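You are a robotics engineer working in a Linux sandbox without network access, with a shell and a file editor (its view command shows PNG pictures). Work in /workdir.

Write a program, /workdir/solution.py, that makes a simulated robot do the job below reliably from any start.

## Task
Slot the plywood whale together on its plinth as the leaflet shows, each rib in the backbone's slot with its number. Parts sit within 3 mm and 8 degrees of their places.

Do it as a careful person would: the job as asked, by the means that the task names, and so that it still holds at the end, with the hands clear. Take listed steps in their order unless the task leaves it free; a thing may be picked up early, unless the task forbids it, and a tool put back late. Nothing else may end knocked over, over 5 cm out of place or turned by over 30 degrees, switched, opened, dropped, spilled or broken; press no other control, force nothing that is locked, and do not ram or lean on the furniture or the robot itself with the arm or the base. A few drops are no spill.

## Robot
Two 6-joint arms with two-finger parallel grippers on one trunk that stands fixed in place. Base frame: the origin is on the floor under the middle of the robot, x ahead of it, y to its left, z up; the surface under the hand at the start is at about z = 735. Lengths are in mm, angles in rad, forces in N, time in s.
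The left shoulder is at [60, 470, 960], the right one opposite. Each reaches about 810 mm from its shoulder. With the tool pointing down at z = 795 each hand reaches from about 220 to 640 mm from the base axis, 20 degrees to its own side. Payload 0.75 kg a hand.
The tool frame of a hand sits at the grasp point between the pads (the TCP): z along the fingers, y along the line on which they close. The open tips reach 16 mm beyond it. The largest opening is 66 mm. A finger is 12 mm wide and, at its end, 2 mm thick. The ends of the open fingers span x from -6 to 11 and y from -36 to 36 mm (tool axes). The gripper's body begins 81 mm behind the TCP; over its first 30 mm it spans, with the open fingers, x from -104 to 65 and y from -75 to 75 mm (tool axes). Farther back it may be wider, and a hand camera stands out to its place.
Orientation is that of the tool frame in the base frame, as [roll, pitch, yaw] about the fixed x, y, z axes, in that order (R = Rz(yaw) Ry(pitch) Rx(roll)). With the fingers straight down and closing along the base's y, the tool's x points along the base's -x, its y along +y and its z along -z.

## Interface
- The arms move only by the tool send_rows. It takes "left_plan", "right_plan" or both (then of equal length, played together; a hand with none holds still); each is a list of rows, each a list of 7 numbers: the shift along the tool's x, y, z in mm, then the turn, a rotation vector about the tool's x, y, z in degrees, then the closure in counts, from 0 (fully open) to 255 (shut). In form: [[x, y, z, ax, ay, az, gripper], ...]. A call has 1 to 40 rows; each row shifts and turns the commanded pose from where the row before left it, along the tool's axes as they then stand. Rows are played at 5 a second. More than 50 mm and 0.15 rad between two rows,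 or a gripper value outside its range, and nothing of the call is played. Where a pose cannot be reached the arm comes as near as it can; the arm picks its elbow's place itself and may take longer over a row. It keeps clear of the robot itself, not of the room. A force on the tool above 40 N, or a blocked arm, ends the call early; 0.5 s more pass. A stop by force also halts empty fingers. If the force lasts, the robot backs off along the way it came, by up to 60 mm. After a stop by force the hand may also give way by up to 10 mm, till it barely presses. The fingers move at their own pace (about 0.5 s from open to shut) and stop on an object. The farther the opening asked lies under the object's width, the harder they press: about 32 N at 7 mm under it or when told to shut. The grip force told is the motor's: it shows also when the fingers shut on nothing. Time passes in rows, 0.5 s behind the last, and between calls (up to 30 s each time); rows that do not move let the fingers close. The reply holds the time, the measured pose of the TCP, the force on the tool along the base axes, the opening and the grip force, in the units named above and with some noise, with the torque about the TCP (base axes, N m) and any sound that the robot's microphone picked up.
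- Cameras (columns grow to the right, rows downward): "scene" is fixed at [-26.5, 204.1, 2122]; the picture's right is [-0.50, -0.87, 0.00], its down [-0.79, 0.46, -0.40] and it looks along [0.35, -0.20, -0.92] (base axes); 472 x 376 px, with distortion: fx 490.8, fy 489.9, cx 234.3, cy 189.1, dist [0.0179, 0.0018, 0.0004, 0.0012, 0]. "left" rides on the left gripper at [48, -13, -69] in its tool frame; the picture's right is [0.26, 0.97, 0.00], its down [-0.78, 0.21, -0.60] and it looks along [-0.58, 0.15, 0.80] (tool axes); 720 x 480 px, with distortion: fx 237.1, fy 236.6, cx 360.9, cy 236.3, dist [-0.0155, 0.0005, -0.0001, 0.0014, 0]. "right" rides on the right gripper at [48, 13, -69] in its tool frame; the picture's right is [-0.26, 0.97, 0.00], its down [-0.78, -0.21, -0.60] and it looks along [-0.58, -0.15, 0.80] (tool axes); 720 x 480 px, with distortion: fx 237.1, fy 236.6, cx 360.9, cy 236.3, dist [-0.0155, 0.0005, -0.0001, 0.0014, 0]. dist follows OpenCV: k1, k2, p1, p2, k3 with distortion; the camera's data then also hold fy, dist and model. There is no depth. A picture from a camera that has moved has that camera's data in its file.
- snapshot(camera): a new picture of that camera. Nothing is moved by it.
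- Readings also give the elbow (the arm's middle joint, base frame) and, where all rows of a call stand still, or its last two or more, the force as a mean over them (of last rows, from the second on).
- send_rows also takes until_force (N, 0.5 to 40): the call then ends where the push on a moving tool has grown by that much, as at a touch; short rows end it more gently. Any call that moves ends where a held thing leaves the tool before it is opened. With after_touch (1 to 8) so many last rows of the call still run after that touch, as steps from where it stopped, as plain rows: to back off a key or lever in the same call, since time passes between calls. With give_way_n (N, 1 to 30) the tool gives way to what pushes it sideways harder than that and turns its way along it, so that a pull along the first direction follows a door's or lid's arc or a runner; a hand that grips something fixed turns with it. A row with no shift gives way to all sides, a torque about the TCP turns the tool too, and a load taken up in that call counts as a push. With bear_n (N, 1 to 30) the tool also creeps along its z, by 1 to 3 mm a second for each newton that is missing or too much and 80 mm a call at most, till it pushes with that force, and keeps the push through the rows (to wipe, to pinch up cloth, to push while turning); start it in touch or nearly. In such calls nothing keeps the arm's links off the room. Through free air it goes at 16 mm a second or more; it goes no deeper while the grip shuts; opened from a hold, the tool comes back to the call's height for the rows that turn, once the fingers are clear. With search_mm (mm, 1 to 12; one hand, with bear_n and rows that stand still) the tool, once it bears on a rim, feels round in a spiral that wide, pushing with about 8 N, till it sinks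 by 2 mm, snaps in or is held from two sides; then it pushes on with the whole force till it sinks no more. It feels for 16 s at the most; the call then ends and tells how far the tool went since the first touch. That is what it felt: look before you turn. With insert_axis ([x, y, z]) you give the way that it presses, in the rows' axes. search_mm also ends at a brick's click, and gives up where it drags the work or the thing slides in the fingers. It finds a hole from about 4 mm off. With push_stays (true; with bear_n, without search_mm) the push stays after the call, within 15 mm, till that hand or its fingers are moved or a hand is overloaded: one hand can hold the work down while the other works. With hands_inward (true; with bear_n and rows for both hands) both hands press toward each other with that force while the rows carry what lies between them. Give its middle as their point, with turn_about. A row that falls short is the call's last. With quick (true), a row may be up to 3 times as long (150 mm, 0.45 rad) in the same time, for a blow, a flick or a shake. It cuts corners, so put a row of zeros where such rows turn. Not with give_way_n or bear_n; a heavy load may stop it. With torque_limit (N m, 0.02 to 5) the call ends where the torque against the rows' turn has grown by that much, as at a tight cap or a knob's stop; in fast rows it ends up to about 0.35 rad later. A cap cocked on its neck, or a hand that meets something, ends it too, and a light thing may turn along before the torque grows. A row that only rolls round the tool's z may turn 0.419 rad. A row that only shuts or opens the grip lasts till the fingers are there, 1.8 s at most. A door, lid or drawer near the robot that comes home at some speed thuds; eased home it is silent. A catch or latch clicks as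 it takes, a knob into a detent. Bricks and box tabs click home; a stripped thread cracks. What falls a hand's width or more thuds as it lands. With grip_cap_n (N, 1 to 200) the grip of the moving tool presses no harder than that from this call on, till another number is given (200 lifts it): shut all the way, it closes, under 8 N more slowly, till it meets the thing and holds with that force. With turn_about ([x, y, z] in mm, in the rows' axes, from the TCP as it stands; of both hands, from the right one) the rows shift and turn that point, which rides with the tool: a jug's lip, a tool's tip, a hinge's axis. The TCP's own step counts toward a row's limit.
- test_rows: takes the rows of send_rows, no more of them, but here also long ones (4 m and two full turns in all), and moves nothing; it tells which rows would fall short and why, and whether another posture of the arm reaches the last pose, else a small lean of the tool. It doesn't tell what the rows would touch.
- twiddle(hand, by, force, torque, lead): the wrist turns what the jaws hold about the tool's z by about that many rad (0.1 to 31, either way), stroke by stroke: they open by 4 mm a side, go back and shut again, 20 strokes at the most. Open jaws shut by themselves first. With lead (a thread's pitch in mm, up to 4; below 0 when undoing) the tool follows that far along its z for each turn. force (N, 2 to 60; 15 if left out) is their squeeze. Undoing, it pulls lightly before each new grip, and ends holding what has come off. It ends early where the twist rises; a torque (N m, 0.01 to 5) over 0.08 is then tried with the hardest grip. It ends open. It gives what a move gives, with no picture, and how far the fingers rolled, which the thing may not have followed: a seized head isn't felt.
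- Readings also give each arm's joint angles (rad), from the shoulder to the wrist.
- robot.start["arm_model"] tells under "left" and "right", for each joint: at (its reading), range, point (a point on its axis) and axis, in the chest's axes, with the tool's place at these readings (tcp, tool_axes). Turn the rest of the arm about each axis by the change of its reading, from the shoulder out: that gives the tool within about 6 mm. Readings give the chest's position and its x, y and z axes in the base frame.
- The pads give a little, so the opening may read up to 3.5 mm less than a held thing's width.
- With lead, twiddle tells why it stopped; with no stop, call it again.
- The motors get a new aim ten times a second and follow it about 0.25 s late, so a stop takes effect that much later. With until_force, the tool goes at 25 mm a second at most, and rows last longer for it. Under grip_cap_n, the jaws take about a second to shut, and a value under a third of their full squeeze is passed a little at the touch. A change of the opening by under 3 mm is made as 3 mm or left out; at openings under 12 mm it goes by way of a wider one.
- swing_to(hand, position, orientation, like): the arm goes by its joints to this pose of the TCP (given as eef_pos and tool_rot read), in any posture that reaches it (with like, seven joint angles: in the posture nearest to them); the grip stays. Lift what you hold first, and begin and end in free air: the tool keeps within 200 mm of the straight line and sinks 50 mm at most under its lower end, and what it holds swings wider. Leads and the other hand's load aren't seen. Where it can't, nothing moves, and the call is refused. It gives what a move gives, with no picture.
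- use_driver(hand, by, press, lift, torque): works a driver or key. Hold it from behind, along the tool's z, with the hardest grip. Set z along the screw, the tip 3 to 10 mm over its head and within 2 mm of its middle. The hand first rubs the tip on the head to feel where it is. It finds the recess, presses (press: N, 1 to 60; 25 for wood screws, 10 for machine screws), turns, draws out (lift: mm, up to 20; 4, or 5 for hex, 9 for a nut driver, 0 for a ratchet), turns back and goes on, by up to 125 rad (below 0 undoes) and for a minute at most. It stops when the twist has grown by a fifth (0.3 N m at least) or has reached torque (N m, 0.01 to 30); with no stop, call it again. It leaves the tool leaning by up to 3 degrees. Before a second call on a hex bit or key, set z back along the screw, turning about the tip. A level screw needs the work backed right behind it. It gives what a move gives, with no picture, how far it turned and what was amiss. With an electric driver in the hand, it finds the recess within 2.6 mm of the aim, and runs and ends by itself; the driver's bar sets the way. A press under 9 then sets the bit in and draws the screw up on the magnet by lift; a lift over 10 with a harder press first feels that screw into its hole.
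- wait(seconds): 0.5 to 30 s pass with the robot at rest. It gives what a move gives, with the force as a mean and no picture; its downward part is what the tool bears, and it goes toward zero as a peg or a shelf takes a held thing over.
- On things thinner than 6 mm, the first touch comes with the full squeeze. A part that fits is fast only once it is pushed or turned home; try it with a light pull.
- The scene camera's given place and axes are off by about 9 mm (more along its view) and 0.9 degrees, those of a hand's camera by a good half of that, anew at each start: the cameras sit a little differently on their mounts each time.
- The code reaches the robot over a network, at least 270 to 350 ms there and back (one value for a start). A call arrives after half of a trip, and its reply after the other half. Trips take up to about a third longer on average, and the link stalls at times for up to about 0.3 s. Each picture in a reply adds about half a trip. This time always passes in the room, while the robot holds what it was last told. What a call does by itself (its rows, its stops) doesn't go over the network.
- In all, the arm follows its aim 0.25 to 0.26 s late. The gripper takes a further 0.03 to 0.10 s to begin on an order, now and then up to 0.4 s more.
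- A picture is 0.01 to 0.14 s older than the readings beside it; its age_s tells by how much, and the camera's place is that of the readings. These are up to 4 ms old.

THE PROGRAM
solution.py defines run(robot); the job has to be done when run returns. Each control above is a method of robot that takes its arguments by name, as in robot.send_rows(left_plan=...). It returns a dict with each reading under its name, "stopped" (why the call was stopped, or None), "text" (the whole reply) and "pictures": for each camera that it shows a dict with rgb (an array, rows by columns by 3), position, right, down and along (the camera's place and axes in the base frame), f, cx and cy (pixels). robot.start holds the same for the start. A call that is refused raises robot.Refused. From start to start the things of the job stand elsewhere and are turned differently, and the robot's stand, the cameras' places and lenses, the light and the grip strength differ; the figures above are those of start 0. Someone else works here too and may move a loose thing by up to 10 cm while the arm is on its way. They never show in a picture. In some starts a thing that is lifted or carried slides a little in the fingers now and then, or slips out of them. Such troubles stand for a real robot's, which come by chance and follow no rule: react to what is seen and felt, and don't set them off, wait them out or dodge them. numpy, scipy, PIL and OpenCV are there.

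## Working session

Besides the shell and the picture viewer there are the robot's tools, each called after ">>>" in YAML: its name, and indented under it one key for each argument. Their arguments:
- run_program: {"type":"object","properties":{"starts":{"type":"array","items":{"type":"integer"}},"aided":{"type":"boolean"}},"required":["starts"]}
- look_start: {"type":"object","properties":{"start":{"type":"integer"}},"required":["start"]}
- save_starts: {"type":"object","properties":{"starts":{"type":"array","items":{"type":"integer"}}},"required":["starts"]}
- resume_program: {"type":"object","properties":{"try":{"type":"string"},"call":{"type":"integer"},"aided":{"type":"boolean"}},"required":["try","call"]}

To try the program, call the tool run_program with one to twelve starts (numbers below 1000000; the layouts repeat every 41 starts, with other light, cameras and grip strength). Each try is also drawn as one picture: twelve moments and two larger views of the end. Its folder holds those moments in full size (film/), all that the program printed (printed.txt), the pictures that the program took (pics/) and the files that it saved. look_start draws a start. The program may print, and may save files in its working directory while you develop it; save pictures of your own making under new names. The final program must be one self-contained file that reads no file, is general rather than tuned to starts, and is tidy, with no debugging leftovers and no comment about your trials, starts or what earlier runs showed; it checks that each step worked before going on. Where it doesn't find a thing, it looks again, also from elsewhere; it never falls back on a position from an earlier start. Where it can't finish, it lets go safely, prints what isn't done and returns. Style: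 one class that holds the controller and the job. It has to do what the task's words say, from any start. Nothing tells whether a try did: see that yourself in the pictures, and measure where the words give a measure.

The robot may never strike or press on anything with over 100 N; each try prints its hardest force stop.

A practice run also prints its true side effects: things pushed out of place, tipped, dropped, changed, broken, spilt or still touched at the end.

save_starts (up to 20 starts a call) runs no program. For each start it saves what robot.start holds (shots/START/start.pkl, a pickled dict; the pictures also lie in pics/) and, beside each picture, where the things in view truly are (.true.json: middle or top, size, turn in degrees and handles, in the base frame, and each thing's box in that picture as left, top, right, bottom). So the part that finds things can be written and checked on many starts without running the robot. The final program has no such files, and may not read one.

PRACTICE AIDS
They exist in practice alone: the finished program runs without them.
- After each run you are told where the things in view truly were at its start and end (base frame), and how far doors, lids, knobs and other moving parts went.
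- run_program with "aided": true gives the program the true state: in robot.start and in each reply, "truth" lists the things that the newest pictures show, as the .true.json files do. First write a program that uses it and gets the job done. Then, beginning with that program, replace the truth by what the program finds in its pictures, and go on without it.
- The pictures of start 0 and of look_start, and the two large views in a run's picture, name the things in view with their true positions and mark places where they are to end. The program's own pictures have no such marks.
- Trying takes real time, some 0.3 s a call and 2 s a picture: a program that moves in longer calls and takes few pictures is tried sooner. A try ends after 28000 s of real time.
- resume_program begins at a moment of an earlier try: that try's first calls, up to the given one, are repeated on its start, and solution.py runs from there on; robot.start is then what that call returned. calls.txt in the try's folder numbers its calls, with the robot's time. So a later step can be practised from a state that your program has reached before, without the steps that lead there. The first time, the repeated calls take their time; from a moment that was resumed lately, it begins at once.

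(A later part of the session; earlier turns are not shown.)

```bash
cd /workdir && cat src/e_plan.py src/f_job.py
```

```text
    # ------------------------------------------------------------ planning

    def seat(self, name):
        parent, place, _ = SEATS[name]
        return self.where(parent) @ place

    def home(self, name):
        """Where a part's seat is when all beneath it sits true."""
        return self.home(SEATS[name][0]) @ SEATS[name][1] if name in SEATS else self.where(name)

    def efforts(self, hand, name, grasps, place, lift, most_slack, care=25):
        """What it costs the hand to work with each grasp when the part is at this place; infinite where it cannot."""
        obstacles, costs = self.obstacles(hand, [name, OTHER[hand]]), np.full(len(grasps), np.inf)
        for k, grasp in enumerate(grasps):
            tool = place @ grasp.tool
            if tool[2, 2] > -0.2 or reach_margin(self.arms[hand], tool) < -30:
                continue
            reach = min(self.margin(hand, move(z=z) @ tool) for z in (0, lift))
            if reach > 0:
                room = self.clearance(hand_solids(grasp.width + min(grasp.slack, most_slack)),
                                      tool @ move(z=-2.5 * grasp.axial), obstacles)
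                if room > 1.5:
                    costs[k] = care / (reach + 3) + 6 / room
        return costs

    def meeting(self, grasps):
        """A place in the air where each hand can hold a part by its grasp, or None."""
        left, right = grasps["left"], grasps["right"]
        if left.tool[:3, 2] @ right.tool[:3, 2] > 0.35:
            return None
        for a, b in ((left, right), (right, left)):
            points = apply(inv(a.tool) @ b.tool, hand_points(b.width + min(b.slack, 12)))
            solids = hand_solids(a.width + min(a.slack, 12))
            if any(gap(shape, apply(inv(place), points)) < 6 for shape, place in solids):
                return None
        directions = [right.tool[:3, 2] - left.tool[:3, 2],
                      right.tool[:3, 2] + left.tool[:3, 2] + 1e-3 * left.tool[:3, 0]]
        middle, places = (left.tool[:3, 3] + right.tool[:3, 3]) / 2, []
        for pitch in (0, 25, 50, 75, 100):
            for skew in (0, -25, 25):
                aim = (turn("z", skew) @ turn("y", -pitch))[:3, :3]
                rotation = Rotation.align_vectors([aim[:, 1], -aim[:, 2]], directions, [np.inf, 1])[0].as_matrix()
                place = pose((350 + pitch, 0, 960), rotation) @ move(*-middle)
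                places.append((min(self.margin(hand, place @ grasps[hand].tool @ move(z=z))
                                   for hand in HANDS for z in (0, -60)), place))
        reach, place = best_of(places)
        return place if reach > 8 else None

    def steadying_hand(self, name):
        """The hand on the side away from a part's seat."""
        return HANDS[int(self.seat(name)[1, 3] > apply(self.where(STEADY[name][0]), STEADY[name][1])[1])]

    def steadying_pose(self, name, turned):
        """A pose of the free hand with its fingertips on the whale's back, clear of the other's work; or None."""
        hand, (support, spot) = self.steadying_hand(name), STEADY[name]
        spot, tips = apply(self.where(support), spot), np.vstack([shape.points for shape, _ in jaws(0, "solid")])
        work = self.seat(name) @ turned @ inv(self.nodes[name].place)
        points, convex = self.obstacles(hand, [OTHER[hand]])
        around = points[np.linalg.norm(points - spot, axis=1) > 25], convex
        busy = np.vstack([apply(move(z=z) @ work, hand_points(30)) for z in (0, 40, 80, 120)]), []
        best = (0, None)
        for yaw, pitch, roll in product((0, 30, 60, 90), (0, 20, 35, 50), (0, 20, 35, 50)):
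            tool = facing(spot, 0, -SIDE[hand] * yaw, pitch, -SIDE[hand] * roll)
            heights = apply(tool, tips)[:, 2]
            lowest = apply(tool, np.average(tips, 0, np.exp(heights.min() - heights)))
            tool = move(*(spot - lowest)[:2], spot[2] + 0.5 - heights.min()) @ tool
            merit = min(self.margin(hand, tool) / 2, 40 - 30 * (1 + tool[2, 2]))
            if merit > best[0]:
                merit = min(merit, 3 * self.clearance(hand_solids(0), tool, around) - 6,
                            self.clearance(hand_solids(0), tool, busy) - 10)
                best = best_of([best, (merit, tool)])
        self.steady_merit = best[0]  # dev
        return best[1]

    def viewing_pose(self, hand, target, distance, yaw, pitch, back=0):
        """A pose that points at a target, or past it from `back` mm nearer, turned as the reach demands; or None."""
        changes = sorted(product((0, -20, -40, -60), (0, 10, -10, 20, 30, 45), (0, 50, 100)), key=np.linalg.norm)
        tools = (facing(target, distance, SIDE[hand] * (yaw + inward), pitch + lean) @ move(back + nearer)
                 for inward, lean, nearer in changes)
        return next((tool for tool in tools if self.margin(hand, tool) > 3), None)

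    def facing_pose(self, hand, name):
        """A pose from which this hand's camera has the face of a part that the other holds; or None."""
        target, normal = apply(self.where(name), SHAPES[name].points.mean(0)), self.where(name)[:3, 1]
        obstacles, best = self.obstacles(hand), (0, None)
        for yaw, pitch, distance in product((0, -30, -60, -80), (15, 30, 45, 60), (80, 110, 150, 210)):
            tool = facing(target, distance, SIDE[hand] * yaw, pitch) @ move(30)
            ray = target - (tool @ self.nodes[hand + " camera"].place)[:3, 3]
            merit = min(self.margin(hand, tool), 60 * abs(ray @ normal) / np.linalg.norm(ray) - 20 - distance / 20)
            if merit > best[0]:
                best = best_of([best, (min(merit, 2 * self.clearance(hand_solids(66), tool, obstacles) - 50), tool)])
        self.facing_merit = best[0]  # dev
        return best[1]

    def plan(self, name):
        """The cheapest chain of grasps that brings a part, from hand to hand, to its seat.

        Gives the chain as (hand, grasp, place of the hand-over), and how the part is turned in its seat.
        """
        grasps, holder, queue = self.grasps[name], self.nodes[name].parent, []
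        if holder in HANDS:
            grasps = [Record(**{**vars(self.arms[holder].grasp), "tool": inv(self.nodes[name].place)}), *grasps]
            queue.append((0, 0, ((holder, 0),)))
        else:
            grasps = grasps if holder else grasps + self.flat_grasps[name]
            for hand in HANDS:
                for k, cost in enumerate(self.efforts(hand, name, grasps, self.where(name), 25, 16)):
                    if cost < np.inf:
                        heappush(queue, (0, cost + grasps[k].cost, ((hand, k),)))
        turns = [np.eye(4)] if name in ("backbone", "fluke", "name plate") else [np.eye(4), turn("z", 180)]
        lift = SEATS[name][2][0] + 8
        seating = {hand: np.array([self.efforts(hand, name, grasps, self.seat(name) @ turned, lift, 7, 50)
                                   for turned in turns]) for hand in HANDS}
        if name in STEADY:
            seating[self.steadying_hand(name)] += HAND_OVER_COST
        best, reached = (np.inf, None), {}
        while queue and queue[0][0] < best[0]:
            _, cost, chain = heappop(queue)
            hand, k = chain[-1]
            if (hand, k) in reached:
                continue
            place = self.meeting({h: grasps[j] for h, j in chain[-2:]}) if len(chain) > 1 else np.eye(4)
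            if place is None:
                continue
            reached[hand, k] = place
            best = min(best, (cost + seating[hand][:, k].min(), chain), key=lambda entry: entry[0])
            for j, onward in enumerate(seating[OTHER[hand]].min(0)):
                total = cost + HAND_OVER_COST + grasps[j].cost
                if len(chain) < 4 and total < best[0]:
                    heappush(queue, (total + min(onward, HAND_OVER_COST), total, (*chain, (OTHER[hand], j))))
        if best[1] is None:
            raise Trouble(f"no hand can bring the {name} to its seat")
        hand, k = best[1][-1]
        self.plan_cost = best[0]  # dev
        return [(h, grasps[j], reached[h, j]) for h, j in best[1]], turns[seating[hand][:, k].argmin()]

    # ------------------------------------------------------------ finding the kit

    @staticmethod
    def play_of(name):
        """How loosely a part sits in a slot."""
        if name == "fluke":
            return spread((1, 0.3, 1), (0.5, 2, 0.5))
        if name == "backbone":
            return spread((1, 0.2, 0.3), (0.7, 0.15, 0.15))
        return spread((0.3, 0.15, 0.2), (0.7, 0.4, 0.25))

    def carriers(self, name):
        """A thing and all that it stands on, down to the table or a hand."""
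        parent = self.nodes[name].parent
        return [name] + (self.carriers(parent) if parent in SHAPES else [])

    def held_by(self, hand):
        return [name for name in self.family(hand) if name in SHAPES]

    def allow_for(self, name, size):
        """Allows that a thing has slid in the fingers, in its slot or over the table by about `size` mm."""
        node = self.nodes[name]
        if node.parent in HANDS:
            wobble = min(size, 1) if self.arms[node.parent].grasp.width < 7 else size
            sigma = spread((size, 0.05 * wobble, size), (0.2 * wobble, 2 * size, 0.2 * wobble))
            self.loosen(name, sigma, inv(node.place) @ PAD)
        elif name in STATIONS:
            self.loosen(name, spread((1, 1, 0), (0, 0, 0.4)) * size)
        elif node.parent is None:
            self.loosen(name, spread(0.5, 1) * size, move(*SHAPES[name].points.mean(0)))
        else:
            self.loosen(name, self.play_of(name) * size / 3)
            if node.parent == SEATS[name][0]:
                self.loosen(name, spread((0, 0, 0.5), (0, 0.4, 0)) * size)

    def look(self, hand, *names):
        """Corrects the estimate by a picture from a hand, and checks that these things are where it has them.

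        Where one of them, or what it stands on, or the hand's load is not met as expected, a wider fit is tried.
        Gives the edge samples of the fit.
        """
        keys = list(dict.fromkeys(key for name in (*names, *self.held_by(hand)) for key in self.carriers(name)))
        wanted = list(dict.fromkeys(member for key in keys for member in self.family(key)))
        for name in wanted:
            if self.nodes[name].parent:
                self.loosen(name, spread(0.05, 0.05))

        def share(samples, key):
            own = samples.names == key
            return share_met(samples.hit[own]) if own.sum() > 20 else family_share(samples, key)

        def family_share(samples, key):
            return share_met(samples.hit[np.isin(samples.names, self.family(key))])

        view, before = self.picture(hand), self.remember()
        best = self.register(view, wanted)
        for size in (3, 10):
            doubtful = [key for key in keys if share(best, key) < 0.6]
            if not doubtful:
                break
            kept = self.remember()
            self.recall(before)
            for key in doubtful:
                self.allow_for(key, size)
            again = self.register(view, wanted)
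            if sum(max(share(again, key), 0.45) - max(share(best, key), 0.45) for key in keys) > 0.15:
                best = again
            else:
                self.recall(kept)
        say('   shares', *[f'{key.replace(" ", "")}:{share(best, key):.2f}/{(best.names == key).sum()}' for key in keys if share(best, key) < 0.7])
        for key in reversed(keys):
            if max(share(best, key), family_share(best, key)) < 0.28 and key not in self.held_by(hand):
                self.recall(before)
                self.missing.add(key)
                raise Trouble(f"the {key} is not where it was")
        return best

    def park(self, hand):
        tool = facing((300, SIDE[hand] * 560, 1000), 0)
        if apart(self.where(hand), tool) > 50:
            self.travel(hand, tool)

    def view_from(self, hand, *aim):
        tool = self.viewing_pose(hand, *aim)
        if tool is None:
            raise Trouble(f"the {hand} hand cannot look that far")
        self.park(OTHER[hand])
        self.travel(hand, tool, None if self.held_by(hand) else 66)

    def match(self, view, name):
        """Fits a thing on the table to a view, about its estimate or by its likeness; gives the share met and the fit.

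        The backbone on its rest looks much the same one slot farther on, so that is tried as well.
        """
        _, span, angle = STATIONS[name]
        before, fits = self.remember(), []
        places = self.where(name), self.search(view, name, span, np.arange(-angle, angle + 1, 5))[1]
        for place, along in product(places, (0, -24, 24) if name == "rest" else (0,)):
            if apart(self.where(name), place @ move(along)) > 10:
                self.allow_for(name, 15)
            self.observe(name, view.eye, place @ move(along), spread(6, 2.5))
            fits.append((share_met(self.register(view, self.family(name)).hit), self.remember()))
            self.recall(before)
        say('locate', name, np.round([fit[0] for fit in fits], 2), deg(inv(places[0]) @ places[1]))
        return best_of(fits)

    def match_either_way(self, view, name):
        """Like `match`, but the thing may also stand turned half round."""
        _, span, angle = STATIONS[name]
        before, straight = self.remember(), self.match(view, name)
        self.attach(name, None, self.where(name) @ turn("z", 180), spread((*span, 0), (0, 0, angle)))
        turned = self.match(view, name)
        self.recall(before)
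        return best_of([straight, turned])

    def locate(self, name, match, hand=None):
        """Looks down on and around where a thing is expected, till it shows well in the middle of a view."""
        around = iter(((0, 70), (0, -70), (90, 0), (-90, 0), (0, 0)))
        aside = (0, 0)
        for distance, yaw, pitch in ((280, 0, 0), (240, -10, 5), (290, -15, 20), (200, -35, 15), (240, 0, 0)):
            aim = self.where(name) @ move(*aside)
            middle = apply(aim, SHAPES[name].points.mean(0))
            eye = hand or HANDS[int(middle[1] < 0)]
            self.view_from(eye, middle, distance, yaw, pitch, 60)
            share, memory = match(self.picture(eye), name)
            aside = (0, 0) if share > 0.6 else next(around)
            if share > 0.6:
                self.recall(memory)
            if share > 0.75 and np.linalg.norm((self.where(name) - aim)[:3, 3]) < 40:
                self.missing.discard(name)
                return
        self.missing.add(name)
        raise Trouble(f"the {name} is not to be found")

    def expect(self, *names):
        """Puts things where the search for them begins, their parts in them and the leaflet behind the rest."""
        for name in names:
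            guess, span, angle = STATIONS[name]
            place = self.frontal("plinth") @ move(*guess) if guess else move(460, 20, TABLE_TOP) @ turn("z", -90)
            self.attach(name, None, place, spread((*span, 0), (0, 0, angle)))
< truncated lines 278-409 >
... > 2.2 + back / 4:
                raise Trouble(f"the fingers do not get to the {name}")
        self.trim(hand, PAD, goal(0), way, 1.2)
        say('   grip miss', deg(inv(goal(0)) @ self.where(hand) @ PAD))
        arm.grasp = grasp
        self.play(hand, [], 0, still=3)
        if not self.holds(hand):
            raise Trouble(f"the fingers have missed the {name}")
        place = PAD @ twist(untwist(inv(self.where(hand) @ PAD) @ goal(0)) * (1, 0, 1, 0, 1, 0)) @ inv(grasp.tool @ PAD)
        sigma = spread((1, 0.25, 1), (0.6, 2, 0.5)) if grasp.width < 7 else spread((1, 0.7, 1), (2.5, 2, 2))
        self.attach(name, hand, place, sigma, inv(place) @ PAD)

    def let_go(self, hand, name):
        """Opens the fingers and draws the hand out."""
        arm = self.arms[hand]
        grasp, arm.grasp = arm.grasp, None
        if grasp.axial:
            arm.way_out = -self.where(hand)[:3, 2]
        self.relax(hand)
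        self.play(hand, [], self.roomy_opening(hand, name, grasp, self.where(hand)), still=3)
        self.back_off(hand, 26)

    def reach_for(self, hand, name, grasp):
        tool = self.where(name) @ grasp.tool
        way = tool[:3, 2] if grasp.axial else -UP
        start = raised(self.arms[hand], move(*(-85 * way)) @ tool, 0)
        self.park(OTHER[hand])
        self.travel(hand, start, self.roomy_opening(hand, name, grasp, tool))
        self.grip(hand, name, grasp, way)
        self.arms[hand].way_out = UP

    def pick(self, hand, name, grasp):
        below = self.carriers(name)[1:]
        self.reach_for(hand, name, grasp)
        for thing in below:
            self.allow_for(thing, 0.5)
        self.back_off(hand, 8 + (SEATS[name][2][0] if "plinth" in below else STORES[name][2]), 50)
        self.check_load(hand, name, *below)

    def check_load(self, hand, name, *others):
        if not self.holds(hand):
            raise Trouble(f"the {name} has slipped out of the fingers")
        self.look(hand, *others)
        say('   in hand', deg(inv(PAD) @ self.nodes[name].place @ self.arms[hand].grasp.tool @ PAD))

    def hand_over(self, hand, name, grasp, place):
        """Passes a part to this hand from the other, at a place in the air."""
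        giver = OTHER[hand]
        self.park(hand)
        self.travel(giver, place @ inv(self.nodes[name].place))
        self.check_load(giver, name)
        tool = self.where(name) @ grasp.tool
        self.travel(hand, tool @ move(z=-60), grasp.width + min(grasp.slack, 12))
        self.grip(hand, name, grasp, tool[:3, 2])
        self.arms[hand].way_out, self.arms[giver].way_out = None, -self.where(giver)[:3, 2]
        self.let_go(giver, name)
        self.park(giver)
        self.allow_for(name, 1)
        self.check_load(hand, name)

    def look_across(self, hand, name):
        """Sees from the free hand how a part lies in the other's fingers, whose own camera has it edge-on."""
        other = OTHER[hand]
        tool = self.facing_pose(other, name)
        path = None if tool is None else self.route(other, tool)
        say('   across', round(self.facing_merit), path is not None)
        if path:
            self.check_load(hand, name, SEATS[name][0])
            self.play(other, path, 66, 40, free=True)
            self.allow_for(name, 1.5)
            before = self.nodes[name].place  # dev
            self.look(other, name, SEATS[name][0])
            say('   crossed', deg(inv(PAD) @ self.nodes[name].place @ inv(before) @ PAD))
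            self.play(other, path[::-1], None, 40, free=True)

    def steady(self, name, turned):
        """Sets the free hand's fingertips on the whale's back where a part might tip it."""
        hand, support = self.steadying_hand(name), STEADY[name][0]
        tool = None if self.held_by(hand) else self.steadying_pose(name, turned)
        say('   steadying', tool is not None)
        if tool is not None:
            tips = inv(self.where(support)) @ tool @ PAD
            self.travel(hand, raised(self.arms[hand], tool, 60), 0)
            self.arms[hand].way_out = UP
            for height, stride in ((14, 12), (0, 4)):
                self.look(hand, support)
                self.advance(hand, PAD, move(z=height) @ self.where(support) @ tips, -UP, stride, height > 0)
            say('   steady miss', deg(inv(self.where(support) @ tips) @ self.where(hand) @ PAD))
        return tool is not None

    def touched(self, name):
        """Allows for what a part in the fingers, and the work that it has met, may have given."""
        self.allow_for(name, 0.6)
        self.allow_for("plinth", 0.4)
        if name == "backbone" or SEATS[name][0] == "backbone":
            for member in ("backbone", *LEG_SLOTS):
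                if self.nodes[member].parent == "plinth":
                    self.loosen(member, self.play_of(member))
        if SEATS[name][0] == "backbone":
            self.loosen("backbone", spread(0, (0, 1, 0)), move(np.clip(SEATS[name][1][0, 3], *LEG_SLOTS.values())))

    def lower(self, hand, name, turned):
        """Takes a held part through the mouths of its slots toward its seat; tells whether it is well inside."""
        parent, _, gates = SEATS[name]
        for height in (*[gate + 4 for gate in gates], max(gates[-1] - 7, 1), 1):
            for _ in range(2):
                above = self.where(name)[2, 3] - self.seat(name)[2, 3]
                if above < height + 1.5:
                    break
                free = height > gates[0]
                seat = self.seat(name) if above > gates[-1] - 3 else self.home(name)
                self.advance(hand, self.nodes[name].place, move(z=height) @ seat @ turned, -UP, 6 if free else 3, free)
                if not free:
                    self.touched(name)
                self.check_load(hand, name, parent)
                say('   at', round(height), deg(inv(move(z=height) @ self.seat(name) @ turned) @ self.where(name)),
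                    'seat off', (self.seat(name) - self.home(name))[:3, 3])
            if self.where(name)[2, 3] - self.seat(name)[2, 3] > max(height + 3, gates[-1] - 5.5):
                return False
        return True

    def set_in(self, hand, name, turned):
        """Lowers a part into its seat, anew each time that it catches, and lets go."""
        def goal(height):
            return move(z=height) @ self.seat(name) @ turned

        arm, (parent, spot, gates) = self.arms[hand], SEATS[name]
        self.park(OTHER[hand])
        self.travel(hand, raised(arm, goal(gates[0]) @ inv(self.nodes[name].place), 70))
        if name not in ("backbone", "fluke"):
            self.look_across(hand, name)
        steadied = name in STEADY and self.steady(name, turned)
        for _ in range(2):
            arm.way_out = UP
            self.check_load(hand, name, parent)
            self.advance(hand, self.nodes[name].place, goal(gates[0] + 18), -UP, 14)
            self.check_load(hand, name, parent)
            if self.lower(hand, name, turned):
                break
            self.back_off(hand, goal(gates[0] + 8)[2, 3] - self.where(name)[2, 3], 20)
            self.touched(name)
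        else:
            raise Trouble(f"the {name} does not go into its seat")
        self.attach(name, parent, spot @ turned, self.play_of(name) * 2)
        self.let_go(hand, name)
        if steadied:
            self.back_off(OTHER[hand], 5, 55)
        self.loosen(name, spread((0, 0, 2), (0, 1.5, 0)))
        self.look(hand, name)
        say('   placed', deg(inv(spot @ turned) @ self.nodes[name].place), 'backbone', deg(inv(self.seat('backbone')) @ self.where('backbone')))

    def put_down(self, hand):
        """Sets what a hand holds down on the freest place between a rack and the plinth or the backbone's rest."""
        arm, name, solids, obstacles = self.arms[hand], self.held_by(hand)[0], self.load(hand), self.obstacles(hand)
        corners = np.vstack([apply(place, shape.points) for shape, place in solids])
        spots = [between(self.where(side + " rack"), self.where(middle), part)[:2, 3]
                 for side, middle, part in product(HANDS, ("plinth", "rest"), np.arange(0.25, 0.7, 0.05))]
        tools = [facing((*spot, TABLE_TOP + 2), corners[:, 2].max(), yaw) for spot in spots for yaw in (0, -90, 90)]
        tool = max(tools, key=lambda tool: min(self.margin(hand, tool),
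                                               self.clearance(solids, move(z=20) @ tool, obstacles)))
        self.travel(hand, raised(arm, tool, 60))
        arm.way_out = UP
        self.advance(hand, PAD, tool @ PAD, -UP, 8, False)
        self.attach(name, None, self.where(name), spread(5, 10))
        self.missing.add(name)
        self.let_go(hand, name)

    def draw_in_plinth(self):
        """Slides the plinth a little toward the robot, by the name plate that stands in it."""
        name = "name plate"
        place, grasps = self.nodes[name].place, self.grasps[name]
        costs = {hand: self.efforts(hand, name, grasps, self.where(name), 0, 8) for hand in HANDS}
        _, hand, k = min((costs[hand][k] + grasp.cost, hand, k) for hand in HANDS for k, grasp in enumerate(grasps))
        grasps[k].cost += 2
        self.pulls_left -= 1
        self.reach_for(hand, name, grasps[k])
        self.pulls_left = 0
        self.attach(name, "plinth", place, self.play_of(name))
        start, inward = self.where(hand), -self.frontal("plinth")[:3, 1]
        room = (self.where("block") - self.where("plinth"))[:3, 3] @ inward - 102
        for aim in range(5, 65, 5):
            self.steer(hand, PAD, move(*(inward * aim)) @ start @ PAD, inward, False)
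            if (self.where(hand) - start)[:3, 3] @ inward > min(room, 30):
                break
        self.nodes["plinth"].place = move(*(self.where(hand) - start)[:2, 3]) @ self.where("plinth")
        self.allow_for("plinth", 5)
        self.let_go(hand, name)
        self.look(hand, name)

    # ------------------------------------------------------------ the job

    def seated(self, name):
        parent, spot, _ = SEATS[name]
        node = self.nodes[name]
        return name not in self.missing and node.parent == parent and node.place[2, 3] - spot[2, 3] < 2.2

    def bring(self, name):
        """Takes a part from where it is, through one hand or more, into its seat."""
        for hand in HANDS:
            if self.held_by(hand) and name not in self.held_by(hand):
                self.put_down(hand)
        chain, turned = self.plan(name)
        say('=====', name, [(h, deg(g.tool @ PAD), g.width) for h, g, _ in chain])
        for _, grasp, _ in chain:
            grasp.cost += 2
        if self.nodes[name].parent not in HANDS:
            self.pick(chain[0][0], name, chain[0][1])
        for hand, grasp, place in chain[1:]:
            self.hand_over(hand, name, grasp, place)
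        self.set_in(chain[-1][0], name, turned)

    def install(self, name):
        """Sees to one step; a plinth that stands far off is drawn in while it bears the first part alone."""
        if name in self.missing:
            self.find_part(name)
        if not self.seated(name):
            self.bring(name)
        alone = self.family("plinth")[1:] == [name] and self.seated(name)
        if alone and self.pulls_left and self.where("plinth")[0, 3] > EASY_REACH:
            self.draw_in_plinth()

    def inspect(self):
        """Looks the whale over from both sides; a part whose edges are mostly not met counts as missing."""
        looks = []
        for hand in HANDS:
            for x, y, yaw, pitch in ((60, 0, -20, 30), (170, 0, -50, 30), (110, 50, -90, 10)):
                self.view_from(hand, apply(self.frontal("plinth"), (-SIDE[hand] * x, y, 90)), 130, yaw, pitch)
                looks.append(self.look(hand, "backbone"))
            self.park(hand)
        for name in SEATS:
            say('   pooled', name, round(share_met(np.concatenate([samples.hit[samples.names == name] for samples in looks])), 2), sum((s.names == name).sum() for s in looks))
            if share_met(np.concatenate([samples.hit[samples.names == name] for samples in looks])) < 0.35:
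                self.missing.add(name)
        for name in SEATS:  # dev
            say('   final', name, min((deg(inv(self.home(name) @ turn("z", t)) @ self.where(name)) for t in (0, 180)), key=lambda d: abs(d[3:]).max()))

    def clear_hands(self):
        """Gets the hands out of their work after a step that failed; each keeps what it still holds."""
        for hand, arm in self.arms.items():
            if self.held_by(hand) and not self.holds(hand):
                name = self.held_by(hand)[0]
                fall = apply(self.where(name), SHAPES[name].points)[:, 2].min() - TABLE_TOP
                self.attach(name, None, move(z=-fall) @ self.where(name), spread(5, 10))
                self.missing.add(name)
            if arm.grasp is not None and not self.held_by(hand):
                grasp, arm.grasp = arm.grasp, None
                self.play(hand, [], grasp.width + min(grasp.slack, 8), still=3)
            if arm.way_out is not None:
                self.back_off(hand, 30, 50)

    def undone(self):
        return [name for name in SEATS if name not in self.nodes or not self.seated(name)]

    def build(self):
        """Takes the steps in their order; after one that fails it clears the hands, looks anew and goes on."""
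        attempts, surveyed, failed = Counter(), False, False
        while True:
            name = next(iter(self.undone()), None)
            attempts[name] += 1
            if attempts[name] > MOST_ATTEMPTS + (name == next(iter(SEATS))):
                return
            try:
                if failed:
                    self.clear_hands()
                    if surveyed:
                        self.survey_again()
                failed = False
                if not surveyed:
                    self.survey()
                    surveyed = True
                elif name:
                    self.install(name)
                else:
                    self.inspect()
                    if not self.undone():
                        return
            except SETBACKS as trouble:
                print(f"Trying again: {trouble}")
                failed = True
                if surveyed and name and self.nodes[name].parent not in HANDS:
                    self.missing.add(name)

    def finish(self):
        """Leaves the hands empty and clear, and tells what is not done."""
        for hand in HANDS:
            try:
                self.clear_hands()
                if self.held_by(hand):
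                    self.put_down(hand)
                self.park(hand)
            except SETBACKS as trouble:
                print(f"The {hand} hand is not clear: {trouble}")
        print(f"Not in place: {', '.join(self.undone())}." if self.undone() else "The whale is built.")


def run(robot):
    builder = WhaleBuilder(robot)
    try:
        builder.build()
    finally:
        builder.finish()
```

```bash
cd /workdir && sed -n 138,278p src/f_job.py
```

```text
        for name in names:
            guess, span, angle = STATIONS[name]
            place = self.frontal("plinth") @ move(*guess) if guess else move(460, 20, TABLE_TOP) @ turn("z", -90)
            self.attach(name, None, place, spread((*span, 0), (0, 0, angle)))
            for part, (store, spot, _) in STORES.items():
                if store == name:
                    self.attach(part, name, spot, self.play_of(part))
        self.attach("leaflet", None, self.frontal("rest") @ move(0, 28), np.zeros(6))

    def survey(self):
        """Finds the plinth, the racks and the rest of the kit, and by them how the scene camera sits."""
        for hand in HANDS:
            self.calibrate_fingers(hand)
            self.park(hand)
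        view = self.picture("scene")
        self.expect(*STATIONS)
        self.locate("plinth", self.match_either_way)
        self.expect(*[name for name in STATIONS if name != "plinth"])
        self.locate("rest", self.match_either_way)
        self.expect()
        for hand in HANDS:
            self.locate("plinth", self.match_either_way, hand)
            for distance, yaw, pitch in ((170, -30, 20), (130, -60, 15), (130, -90, 30), (130, 0, 30)):
                self.view_from(hand, apply(self.frontal("plinth"), (-SIDE[hand] * 70, 0, 20)), distance, yaw, pitch)
                self.look(hand, "plinth")
            self.locate(hand + " rack", self.match_either_way)
        self.locate("block", self.match_either_way)
        for name in STATIONS:
            score, place = self.search(view, name, 45, [0])
            say('found', name, round(score, 2), deg(inv(self.where(name)) @ place))
            if score > 0.55:
                self.observe(name, view.eye, place, spread(4, 2))

    def survey_again(self):
        """Looks from above whether anything on the table has been moved, and finds it anew if so."""
        for hand in HANDS:
            self.park(hand)
        view = self.picture("scene")
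        names = [name for name in STATIONS if name == "plinth" or len(self.family(name)) > 1]
        for name in names:
            score, place = self.search(view, name, 130, np.arange(-45, 46, 5))
            say('found again', name, round(score, 2), deg(inv(self.where(name)) @ place))
            if score > 0.5 and apart(self.where(name), place) > 15:
                self.attach(name, None, place, spread((100, 100, 0), (0, 0, 20)))
                self.observe(name, view.eye, place, spread(4, 2))
                self.missing.add(name)
            else:
                self.allow_for(name, 3)
        for name in names:
            if name in self.missing:
                self.locate(name, self.match)

    def guesses(self, view, name, spot):
        """Where a part may be, as (trust, parent, place, spread): as estimated, in its store or its seat,
        askew there, or fallen near a spot, on the table or on something flat."""
        node, centre = self.nodes[name], SHAPES[name].points.mean(0)
        others = [(shape, place) for other, shape, place in self.bodies(view, []) if other != name]
        others.append((SHAPES["leaflet"], self.where("leaflet")))
        guesses = [(1, *STORES[name][:2], spread(1.5, 2)), (1, *SEATS[name][:2], spread((1, 1, 3), 2)),
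                   (0.7, node.parent, node.place, spread(2, 3))]
        for (parent, place, _), along in product((STORES[name], SEATS[name]), (-22, 0, 22)):
            guesses.append((0.6, None, self.where(parent) @ place @ move(along, 0, 6), spread((7, 1, 4), (3, 7, 1))))
        for height in (0, 18):
            place = lying_place(view, self.where(view.eye), others, name, move(*spot, TABLE_TOP + height))
            if height == 0 or self.over_slab(apply(place, centre)):
                guesses += [(0.9, None, place, spread((3, 1, 3), (1.5, 3, 1.5))), (0.5, None, place, spread(6, 12))]
            guesses.append((0.5, None, move(z=height) @ self.where(name), spread(8, 8)))
        return guesses

    def over_slab(self, point):
        return any(gap(SHAPES[name], apply(inv(self.where(name)), point[None])) < 10
                   for name in STATIONS if name in CONVEX)

    def recognise(self, view, name, spot):
        """Takes the guess that fits a view best, if any does well; the things that are in place fix the view first."""
        things = [thing for station in STATIONS for thing in self.family(station)]
        self.register(view, [thing for thing in things if thing not in self.missing])
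        before = self.remember()
        best = (0, before)
        for trust, parent, place, sigma in self.guesses(view, name, spot):
            self.attach(name, parent, place, sigma, move(*SHAPES[name].points.mean(0)))
            hits = self.register(view, [name]).hit
            say('  guess', parent, hits.sum(), len(hits), deg(self.where(name)))
            best = best_of([best, (trust * (hits.sum() - 0.6 * len(hits) - 5), self.remember())])
            self.recall(before)
        self.recall(best[1])
        return best[0] > 0

    def glimpse(self, name, spot, yaw):
        """Looks down on a spot of the table, if a hand can; tells whether a part shows there."""
        hand, aim = HANDS[int(spot[1] < 0)], ((*spot, TABLE_TOP + 60), 150, yaw, 10, 30)
        if self.viewing_pose(hand, *aim) is None:
            return False
        self.view_from(hand, *aim)
        return self.recognise(self.picture(hand), name, spot)

    def find_part(self, name):
        """Looks for a part where it was last, at its store and its seat, and then all over the table.

        It counts as found when it shows again from another side.
        """
        last, store = self.where(name)[:2, 3], (self.where(STORES[name][0]) @ STORES[name][1])[:2, 3]
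        views = [(last, 0), (last, -60), (store, 0), (self.seat(name)[:2, 3], -30)]
        views += [(spot, 0) for spot in sorted(TABLE_SPOTS, key=lambda spot: np.linalg.norm(spot - last))[:16]]
        for spot, yaw in views:
            if self.glimpse(name, spot, yaw):
                spot = self.where(name)[:2, 3]
                if any(self.glimpse(name, spot, other) for other in (-45, 15, -80) if abs(other - yaw) > 20):
                    self.missing.discard(name)
                    return
        raise Trouble(f"the {name} is not to be found")

    # ------------------------------------------------------------ handling a part

    def holds(self, hand):
        arm = self.arms[hand]
        return arm.grasp is not None and -max(3, arm.grasp.width / 6) < arm.opening - arm.grasp.width < 3

    def roomy_opening(self, hand, name, grasp, tool):
        """An opening that leaves the fingers about as far from a part as from its neighbours."""
        obstacles = self.obstacles(hand, [name])
        extras = [extra for extra in (18, 14, 11, 8) if extra <= grasp.slack
                  and self.clearance(hand_solids(grasp.width + extra), tool, obstacles) > extra / 3]
        return grasp.width + max(extras, default=min(grasp.slack, 7))

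    def grip(self, hand, name, grasp, way):
        """Comes in along `way`, looking, and shuts the fingers on a part; checks that they have it."""
        def goal(back):
            return move(*(-back * way)) @ self.where(name) @ grasp.tool @ PAD

        arm = self.arms[hand]
        arm.way_out = -way
        for back, stride in ((30, 15), (14, 7), (5, 4), (0, 3)):
            self.look(hand, name)
            self.advance(hand, PAD, goal(back), way, stride, back > 10)
            if (goal(back) - self.where(hand) @ PAD)[:3, 3] @ way > 2.2 + back / 4:
                raise Trouble(f"the fingers do not get to the {name}")
        self.trim(hand, PAD, goal(0), way, 1.2)
        say('   grip miss', deg(inv(goal(0)) @ self.where(hand) @ PAD))
        arm.grasp = grasp
        self.play(hand, [], 0, still=3)
```

```bash
cd /workdir && cat src/b_model.py; cat pl.py; cat ed.py; cat fc.py
```

```text
# ---------------------------------------------------------------- the kit, as measured (mm)

UNKNOWN, HIDDEN, BLACK, PLY, BURNT, BLUE, WHITE, CHERRY, GREY, SEA, TEAL, SKY, TABLE, INK, GLOSS = range(15)
PALETTE = np.array([(90, 90, 90), (12, 12, 12), (14, 13, 12), (175, 140, 90), (62, 40, 28), (52, 82, 120),
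                    (175, 165, 152), (170, 115, 76), (116, 108, 100), (42, 68, 145), (32, 122, 112),
                    (88, 122, 168), (66, 60, 56), (30, 20, 14), (40, 38, 36)], float)
TABLE_TOP = 735.0
UPRIGHT = turn("x", 90)
ACROSS = turn("z", 90)


def plate(outline, face, rim=BURNT, marks=()):
    """A part cut from 6 mm sheet: it stands in the x-z plane, its foot at z = 0."""
    return slab(outline, -3, 3, face, rim, marks, UPRIGHT)


def block(x0, x1, y0, y1, z0, z1, material=HIDDEN):
    return slab(box(x0, x1, y0, y1), z0, z1, material, material)


def bounding_box(shape):
    return block(*np.c_[shape.points.min(0), shape.points.max(0)].ravel())


def mouth(x, y, length, width):
    return box(x - length / 2, x + length / 2, y - width / 2, y + width / 2), INK


def notch(x, edge, end):
    """The outline of a slot with a flared mouth, from left to right."""
    throat = edge + np.sign(end - edge) * 4
    return [(x - 5.1, edge), (x - 3.15, throat), (x - 3.15, end), (x + 3.15, end), (x + 3.15, throat), (x + 5.1, edge)]


def tab(length, depth):
    return [(length / 2 - 1.5, 0), (length / 2, 2), (length / 2, depth)]


TAB_DEPTH = 14.0
RIB_SIZES = [(52, 67.2), (58, 74.4), (62, 80.2), (64, 83), (62, 81), (59.2, 77.2), (55, 72.7), (50, 67),
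             (45.2, 60.5), (40, 54.1), (36, 48.5), (32, 42.9)]
RIB_SLOT_SHARE = 0.461
RIB_SLOTS = [(-148 + 24 * k, 32.4 if k > 8 else 34, 17.2 + 1.35 * max(k - 8, 0)) for k in range(12)]
LEG_SLOTS = {"front leg": -88, "hind leg": 32}


def rib_outline(number):
    width, height = RIB_SIZES[number - 1]
    angles = np.radians([-57, -43, -28, -14, *np.linspace(0, 90, 8)])
    rise = np.where(angles < 0, -0.545, 0.53) * abs(np.sin(angles)) ** 0.84
    side = np.c_[width / 2 * np.round(np.cos(angles), 9) ** 0.84, height * np.round(0.47 + rise, 3)].tolist()
    if number == 3:
        side[1:5] = [(26.4, 13.6), (36.2, 14.3), (69, 9), (61.5, 21.8), (31.2, 40.2)]
    return mirrored(notch(0, 0, RIB_SLOT_SHARE * height)[3:] + side)


WAVE = mirrored(tab(100, TAB_DEPTH) + [(70, TAB_DEPTH)] + [
    (70 - k * 70 / 12, (25.2, 26.1, 28, 31.2, 36)[min(k % 8, 8 - k % 8)]) for k in range(13)])
NAME_PLATE = mirrored(tab(70, TAB_DEPTH) + [(48, TAB_DEPTH), (48, 30), (44, 34)])
LEG = mirrored(tab(44, TAB_DEPTH) + [(28, TAB_DEPTH), (28, 18), (15.1, 34.2), (13.2, 86)] + notch(0, 86, 72.3)[:2:-1])
SPOUT = mirrored(notch(0, 0, 14)[3:] + [(11.5, 0), (11.5, 22.6), (7.6, 34), (13, 43.3), (22.1, 39.8), (25.2, 48.2),
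                                        (17.1, 57.2), (7.2, 54.4), (0, 64.2)])
FLUKE = mirrored([(0, -19.3), (8.9, -18.8), (22, -16.1), (41, -3.2), (53.9, 22), (32.1, 19.2), (13, 12.3), (0, 16.1)])
BACKBONE = ([(-155, 0), (-158, -8.2), (-170, -16.2), (-190, -18.2), (-212, -15.2), (-229, -5.3), (-236.3, 10),
             (-238.5, 29.3), (-230.5, 48.9), (-214.7, 60)] + notch(-188.1, 62, 48)
            + [(-170, 62), (-161, 52), (-157, 36)] + [point for slot in RIB_SLOTS for point in notch(*slot)]
            + [(140, 32), (164.8, 40.2), (176, 52.1), (182.8, 52.1), (182.8, 63.5), (184.6, 66), (195.4, 66),
               (197.2, 63.5), (197.2, 52.1), (204.2, 52.1), (197.6, 39.2), (177.8, 24.7), (149, 14.5), (45, 0)]
            + notch(32, 0, 7.8)[::-1] + notch(-88, 0, 7.8)[::-1])
EYE = [(-184.6 + 4 * np.cos(a), 26 + 4 * np.sin(a)) for a in np.arange(12) * np.pi / 6]

OUTLINES = {"name plate": NAME_PLATE, "teal wave": WAVE, "blue wave": WAVE, "front leg": LEG, "hind leg": LEG,
            "backbone": BACKBONE, **{f"rib {k}": rib_outline(k) for k in range(1, 13)}, "fluke": FLUKE, "spout": SPOUT}
LOOKS = {"name plate": (GLOSS, GLOSS), "teal wave": (TEAL, TEAL), "blue wave": (SEA, SEA), "front leg": (PLY,),
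         "hind leg": (PLY,), "backbone": (PLY, BURNT, [(EYE, INK)]), "spout": (WHITE,),
         "fluke": (SKY, BURNT, [mouth(0, 0, 7.8, 15.8)]),
         **{f"rib {k + 1}": ((PLY, BLUE, WHITE)[k % 3],) for k in range(12)}}
RACKS = {"left rack": {"blue wave": (0, -135), "rib 1": (46, -81), "spout": (-46, -81), "rib 2": (46, -27),
                       "rib 6": (-46, -27), "rib 3": (0, 27), "rib 4": (46, 81), "rib 5": (-46, 81),
                       "front leg": (0, 135)},
         "right rack": {"name plate": (0, -135), "teal wave": (0, -81), "rib 10": (46, -27), "rib 12": (-46, -27),
                        "rib 11": (46, 27), "rib 9": (-46, 27), "rib 7": (46, 81), "rib 8": (-46, 81),
                        "hind leg": (0, 135)}}
RACK_DEPTH = 12.5
BRACKET = mirrored([(21.9, 5.5), (21.9, 19.2), (12.2, 35.3)])


def encloses(outline, point):
    return cv2.pointPolygonTest(outline, tuple(point), False) >= 0


def face_points(name, spacing):
    """A grid on both faces of a part."""
    outline = np.array(OUTLINES[name], "f4")
    grid = product(*[np.arange(low, high, spacing) for low, high in zip(outline.min(0), outline.max(0))])
    return np.array([(x, y, z) for x, z in grid if encloses(outline, (x, z)) for y in (-3, 3)])


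def rack_mouth(name, x, y):
    points = edge_points(SHAPES[name], 0.5)
    return mouth(x, y, 2 * points[points[:, 2] < RACK_DEPTH, 0].max() + 0.5, 6.5)


SHAPES = {name: plate(outline, *LOOKS[name]) for name, outline in OUTLINES.items()}
SHAPES.update({rack: slab(box(-92, 92, -158, 158, 8), 0, 16.3, GREY, GREY,
                          [rack_mouth(name, x, y) for name, (x, y) in slots.items()])
               for rack, slots in RACKS.items()})
SHAPES["plinth"] = slab(box(-165, 165, -63, 63, 14), 0, 20, CHERRY, BURNT,
                        [mouth(-78, 46.9, 102.5, 8.55), mouth(78, 46.9, 102.5, 8.55), mouth(60, -50, 72.5, 8.6),
                         *[mouth(x, 0, 8.6, 46.5) for x in LEG_SLOTS.values()]])
SHAPES["rest"] = joined(slab(box(-158.2, 42.2, -24.2, 24.2, 5.4), 0, 5.5, PLY, BURNT),
                        *[slab(BRACKET, -5.9, 5.9, PLY, BURNT, (), move(x) @ ACROSS @ UPRIGHT) for x in (-124, 8)])
SHAPES["block"] = block(-32, 32, -11, 11, 0, 17.6)
SHAPES["leaflet"] = slab(box(-280, 280, 0, 304), -100, 0, HIDDEN, HIDDEN, (), turn("x", 60))
SHAPES["trunk"] = block(-200, 178, -600, 600, -300, -130)
CONVEX = ("plinth", "left rack", "right rack", "leaflet", "trunk")
EDGE_POINTS = {name: edge_points(shape, 8 if name in CONVEX else 3) for name, shape in SHAPES.items()}
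SKIN_POINTS = {**EDGE_POINTS, **{name: np.vstack([EDGE_POINTS[name], face_points(name, 4)]) for name in OUTLINES}}

# Where each part waits, and how deep it sits there.
STORES = {name: (rack, move(x, y, 4), RACK_DEPTH) for rack, slots in RACKS.items() for name, (x, y) in slots.items()}
STORES["backbone"] = ("rest", move(z=21.5), 14)
STORES["fluke"] = ("block", move(z=20.6) @ turn("x", -90), 0)

# Where each part belongs, in the leaflet's order, and how far above that it meets the mouths of its slots.
SEATS = {"name plate": ("plinth", move(60, -50, 8), (12,)),
         "teal wave": ("plinth", move(78, 46.9, 8), (12,)),
         "blue wave": ("plinth", move(-78, 46.9, 8), (12,)),
         **{leg: ("plinth", move(x, 0, 8) @ ACROSS, (12,)) for leg, x in LEG_SLOTS.items()},
         "backbone": ("plinth", move(z=71.8), (22, 8)),
         **{f"rib {k + 1}": ("backbone", move(x, 0, end - RIB_SLOT_SHARE * size[1]) @ ACROSS,
                             (edge - end + RIB_SLOT_SHARE * size[1], RIB_SLOT_SHARE * size[1], edge - end))
            for k, ((x, edge, end), size) in enumerate(zip(RIB_SLOTS, RIB_SIZES))},
         "fluke": ("backbone", move(190, 0, 55.1) @ turn("z", -90) @ turn("x", -90), (14,)),
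         "spout": ("backbone", move(-188.1, 0, 33.6) @ ACROSS, (28.4, 13.4))}

# Parts that would tip the backbone off its legs, and on what and where the free hand keeps it down meanwhile.
STEADY = {**dict.fromkeys(("rib 1", "rib 2", "rib 3"), ("backbone", (32, 0, 34))),
          **dict.fromkeys(("rib 9", "rib 10", "rib 11", "rib 12", "fluke"), ("rib 4", (0, 0, RIB_SIZES[3][1]))),
          "spout": ("rib 8", (0, 0, RIB_SIZES[7][1]))}


# ---------------------------------------------------------------- the hand, in the tool's frame

def finger(side, material):
    tip = [(-2.46, 0.05, 16.5), (7.46, 0, 16), (7.46, 1.8, 16), (-2.46, 1.8, 16.5)]
    root = [(-23.1, 5.75, -40), (18.35, 6.2, -40), (18.35, 26.95, -40), (-23.1, 26.95, -40)]
    return loft(*[(np.array(ring) * (1, side, 1))[::side] for ring in (root, tip)], material, material)


def knuckle(side, reach):
    front = [(-20, 3, -22), (16, 3, -22), (16, 13 + reach / 4.5, -22), (-20, 13 + reach / 4.5, -22)]
    back = [(-30, 2, -78), (28, 2, -78), (28, reach, -78), (-30, reach, -78)]
    return loft(*[(np.array(ring) * (1, side, 1))[::side] for ring in (back, front)], HIDDEN, HIDDEN)


# A finger as it is, as it masks the hand camera's view, and as it shows there.
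JAWS = {(side, kind): (finger(side, material), knuckle(side, reach)) for side in (1, -1)
        for kind, material, reach in (("solid", HIDDEN, 32), ("mask", HIDDEN, 68), ("shown", BLACK, 68))}
PALM = [block(-32, 32, -75, 75, -120, -78), block(-106, -30, -28, 28, -158, -88),
        block(30, 66, -26, 26, -100, -58), block(-36, 36, -36, 36, -235, -120)]
PAD = move(2.5, 0, 8)


def jaws(opening, kind):
    return [(shape, move(y=side * opening / 2)) for side in (1, -1) for shape in JAWS[side, kind]]


def hand_solids(opening, kind="solid"):
    return jaws(opening, kind) + [(shape, np.eye(4)) for shape in PALM]


@lru_cache(maxsize=64)
def hand_points(opening):
    return np.vstack([apply(place, edge_points(shape, 8)) for shape, place in hand_solids(opening)])


# ---------------------------------------------------------------- ways to hold a part

def face_anchors(name):
    """Points of a part that the fingers may aim at, each with a cost."""
    if name == "backbone":
        return [((x, 8), ((x + 64) / 25) ** 2) for x in (-64, -40, -88, -16, -112, -136)]
    if "wave" in name:
        return [((x, 22), abs(x) / 50) for x in (0, -47, 47, -60, 60)]
    if name == "name plate":
        return [((x, 20), abs(x) / 50) for x in (0, -30, 30)]
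    if name == "fluke":
        return [((x, 4), 1) for x in (-30, 30)]
    height = max(z for _, z in OUTLINES[name])
    return [((0, share * height), cost) for share, cost in ((0.6, 0), (0.4, 0.3))]


def face_grasps(name):
    """Pad poses in a part's frame with a finger on each face, leaning in the part's plane; the deeper the safer."""
    outline = np.array(OUTLINES[name], "f4")
    hull = cv2.convexHull(outline) if "leg" in name or "rib" in name and name != "rib 3" else outline
    for anchor, cost in face_anchors(name):
        for lean in (0, -15, 15, -30, 30, -45, 45, -60, 60, -75, 75, -105, 105, -135, 135, -160, 160):
            back = np.array([np.sin(np.radians(lean)), np.cos(np.radians(lean))])
            edge = max(far for far in range(-20, 80) if encloses(hull, anchor + far * back))
            for depth, more in ((19, 0), (14, 0.5), (9, 1.5), (5.5, 3), (2, 5.5)):
                x, z = anchor + (edge - depth) * back
                if encloses(outline, (x, z) - 6 * back):
                    yield move(x, 0, z) @ turn("y", lean) @ DOWN, 6.0, 22.0, cost + more + min(abs(lean) / 35, 3) ** 2


def edge_grasps(name):
    """Pad poses in a part's frame with a finger on each of two opposite edges, tilted out of its plane."""
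    if name == "fluke":
        for tilt in (0, -20, 20, -40, 40):
            for cant in (0, -6, 6, -12, 12):
                sin, cos = np.sin(np.radians(cant)), np.cos(np.radians(cant))
                depth = abs(17.7 * abs(sin) - 3 * cos) - 5.5
                pad = move(z=-1.6) @ turn("x", -90 - cant) @ turn("y", tilt) @ move(z=depth)
                yield pad, 35.4 * cos + 6 * abs(sin), 12.0, (tilt / 35) ** 2 + (cant / 8) ** 2
        return
    if name == "backbone":
        for x in (-52, -76, -28, -100, -4, -124):
            for tilt in (-25, 25, -36, 36, -45, 45, -54, 54, -63, 63):
                pad = move(x, 0, 25.5) @ turn("x", tilt) @ move(z=8.3) @ ACROSS @ DOWN
                yield pad, 41.7, 2.2, 5.5 + ((x + 64) / 25) ** 2 + (tilt / 45) ** 2
        return
    if "leg" in name:
        holds = [(0, 76, 27.1, 14, 4), (0, 68, 27.4, 14, 3)]
    elif "rib" in name and name != "rib 3":
        width, height = RIB_SIZES[int(name[4:]) - 1]
        holds = [(0, 0.47 * height + up, width, min(12, 66 - width), 5 + abs(up - 1) / 3) for up in (1, 4, -6)]
    else:
        holds = []
    for x, z, width, slack, cost in holds:
        for tilt in (0, -12, 12, -24, 24, -36, 36, -50, 50, -70, 70):
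            yield move(x, 0, z) @ turn("x", tilt) @ ACROSS @ DOWN, width, slack, cost + (tilt / 35) ** 2


def narrows(name):
    """Where a part that lies flat is taken across: a point, the direction in degrees, and the width there."""
    if "rib" in name:
        width, height = RIB_SIZES[int(name[4:]) - 1]
        return [(0, 47 if name == "rib 3" else 0.47 * height, 0, width)]
    return {"plate": [(x, 17, 90, 34) for x in (0, -22, 22)],
            "wave": [(0, 18, 90, 36), (-23.3, 13, 90, 26), (23.3, 13, 90, 26)],
            "leg": [(0, 45, 0, 29.6), (0, 76, 0, 27.2)],
            "backbone": [(x, 17, 90, 34) for x in (-64, -40, -16, -112)],
            "fluke": [(0, -1.6, 90, 35.4)],
            "spout": [(0, 16, 0, 23), (0, 31, 0, 19.5)]}[name.split()[-1]]


def flat_grasps(name):
    """Pad poses in a part's frame with the fingertips beside two edges, down at the face that it lies on."""
    for (x, z, across, width), face, tilt in product(narrows(name), (-90, 90), (0, -20, 20, -35, 35)):
        back = 8.3 + (5 * abs(np.sin(np.radians(tilt))) - 2.7) / np.cos(np.radians(tilt))
        pad = move(x, 0, z) @ turn("y", across) @ turn("x", face) @ ACROSS @ turn("y", tilt) @ move(z=-back)
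        yield pad, width, min(14, 66 - width), 14 + (tilt / 20) ** 2


def grasps_of(name, *kinds):
    """Each way to hold a part: the tool's pose in its frame, the width held, the room to open beyond that,
    and whether the fingers must come and go along their own length."""
    for kind in kinds:
        axial = kind is flat_grasps or kind is edge_grasps and name in ("backbone", "fluke")
        for (pad, width, slack, cost), flip in product(kind(name), (0, 180)):
            tool = pad @ turn("z", flip) @ inv(PAD)
            if all(gap(shape, apply(inv(tool @ place), EDGE_POINTS[name])) > -0.3
                   for shape, place in hand_solids(width + 2)):
                yield Record(tool=tool, width=width, slack=slack, cost=cost, axial=axial)
from dev import *
import time
W=pickle.load(open('worlds.pkl','rb'))
class R: pass
def world(s):
    r=R(); r.start=start(s); b=WhaleBuilder(r)
    for n,p in W[s].items():
        if n=='leaflet': p=W[s]['rest']@move(0,28)
        b.add_node(n,None,level(p,735),np.zeros(6))
    for part,(store,spot,_) in STORES.items(): b.add_node(part,store,spot,np.zeros(6))
    return b
def gname(g):
    p=g.tool@PAD; z=p[:3,2]
    return ('F%d'%round(np.degrees(np.arctan2(-z[0],-z[2]))) if g.width==6 else 'E%d'%round(np.degrees(np.arctan2(z[1],-z[2]))))+'@%d,%d'%(p[0,3],p[2,3])
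def dep(name,g):
    if g.width>7: return 'E'
    p=g.tool@PAD; o=cv2.convexHull(np.array(OUTLINES[name],'f4'))
    return str(max(d for d in range(-5,40) if d<-4 or cv2.pointPolygonTest(o,tuple((p[:3,3]-d*p[:3,2])[[0,2]]),False)>=0))
if __name__=='__main__':
    if len(sys.argv)<2: print({n:len(g) for n,g in b.grasps.items()})
    for s in map(int,sys.argv[1:]):
        b=world(s); t=time.time(); out=[]; st=[]
        for name in SEATS:
            try:
                chain,turned=b.plan(name); h,g,_=chain[-1]
                r0=b.margin(chain[0][0],b.where(name)@chain[0][1].tool); r1=b.margin(h,b.seat(name)@turned@g.tool)
                out.append(f"{name.replace(' ','').replace('rib','')[:6]}"+(f'[{r0:.0f},{r1:.0f}]' if min(r0,r1)<8 else '')+':'+'>'.join(dep(name,g) for h,g,_ in chain))
                if name in STEADY:
                    if STEADY[name][0]==h: st.append('x')
                    else:
                        b.nodes[name].parent=h; b.nodes[name].place=inv(g.tool); b.steadying_pose(name,turned); st.append('%d'%b.steady_merit)
            except Trouble as e: out.append('!!!'+name); turned=np.eye(4)
            b.nodes[name].parent=SEATS[name][0]; b.nodes[name].place=SEATS[name][1]@turned
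            if name=='name plate' and b.where('plinth')[0,3]>480:
                inward=-b.where('plinth')[:3,1]; room=(b.where('block')-b.where('plinth'))[:3,3]@inward-102
                b.nodes['plinth'].place=move(*(inward*min(max(room,3),30)))@b.where('plinth')
        print(s,b.where('plinth')[:2,3].round(),round(time.time()-t),'steady',' '.join(st),'::',' '.join(out),flush=True)
def sub(f,a,b,n=1):
    f='/workdir/src/'+f; s=open(f).read(); assert s.count(a)>=1,(f,a); open(f,'w').write(s.replace(a,b) if n==0 else s.replace(a,b,n))
def cut(f,a,b,new):
    f='/workdir/src/'+f; s=open(f).read(); i=s.index(a); j=s.index(b,i+1) if b else len(s); open(f,'w').write(s[:i]+new+s[j:])
from dev import *
import time
class R: pass
r=R(); r.start=start(0); b=WhaleBuilder(r); before=b.remember()
def trial(run,first):
    vs=[LV(run,first+k) for k in range(3)]; u=vs[0]; hand=u.eye.split()[0]; cam=hand+' camera'; nom=inv(u.where[hand])@u.where[cam]
    out=[]; t=time.time()
    for along,order in product((-20,-10,0,10,20),((2,1,0),(0,1,2))):
        b.attach(cam,hand,nom@move(z=along),spread(4,0.5))
        sh=np.mean([share_met(b.register(vs[k],[hand]).hit) for k in order]); out.append((sh,deg(inv(nom)@b.nodes[cam].place))); b.recall(before)
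    best=best_of(out); print(run,hand,np.round([o[0] for o in out],2),best[1],round(time.time()-t,1),flush=True)
for r in sys.argv[1:]:
    for f in (0,3): trial(r,f)
```

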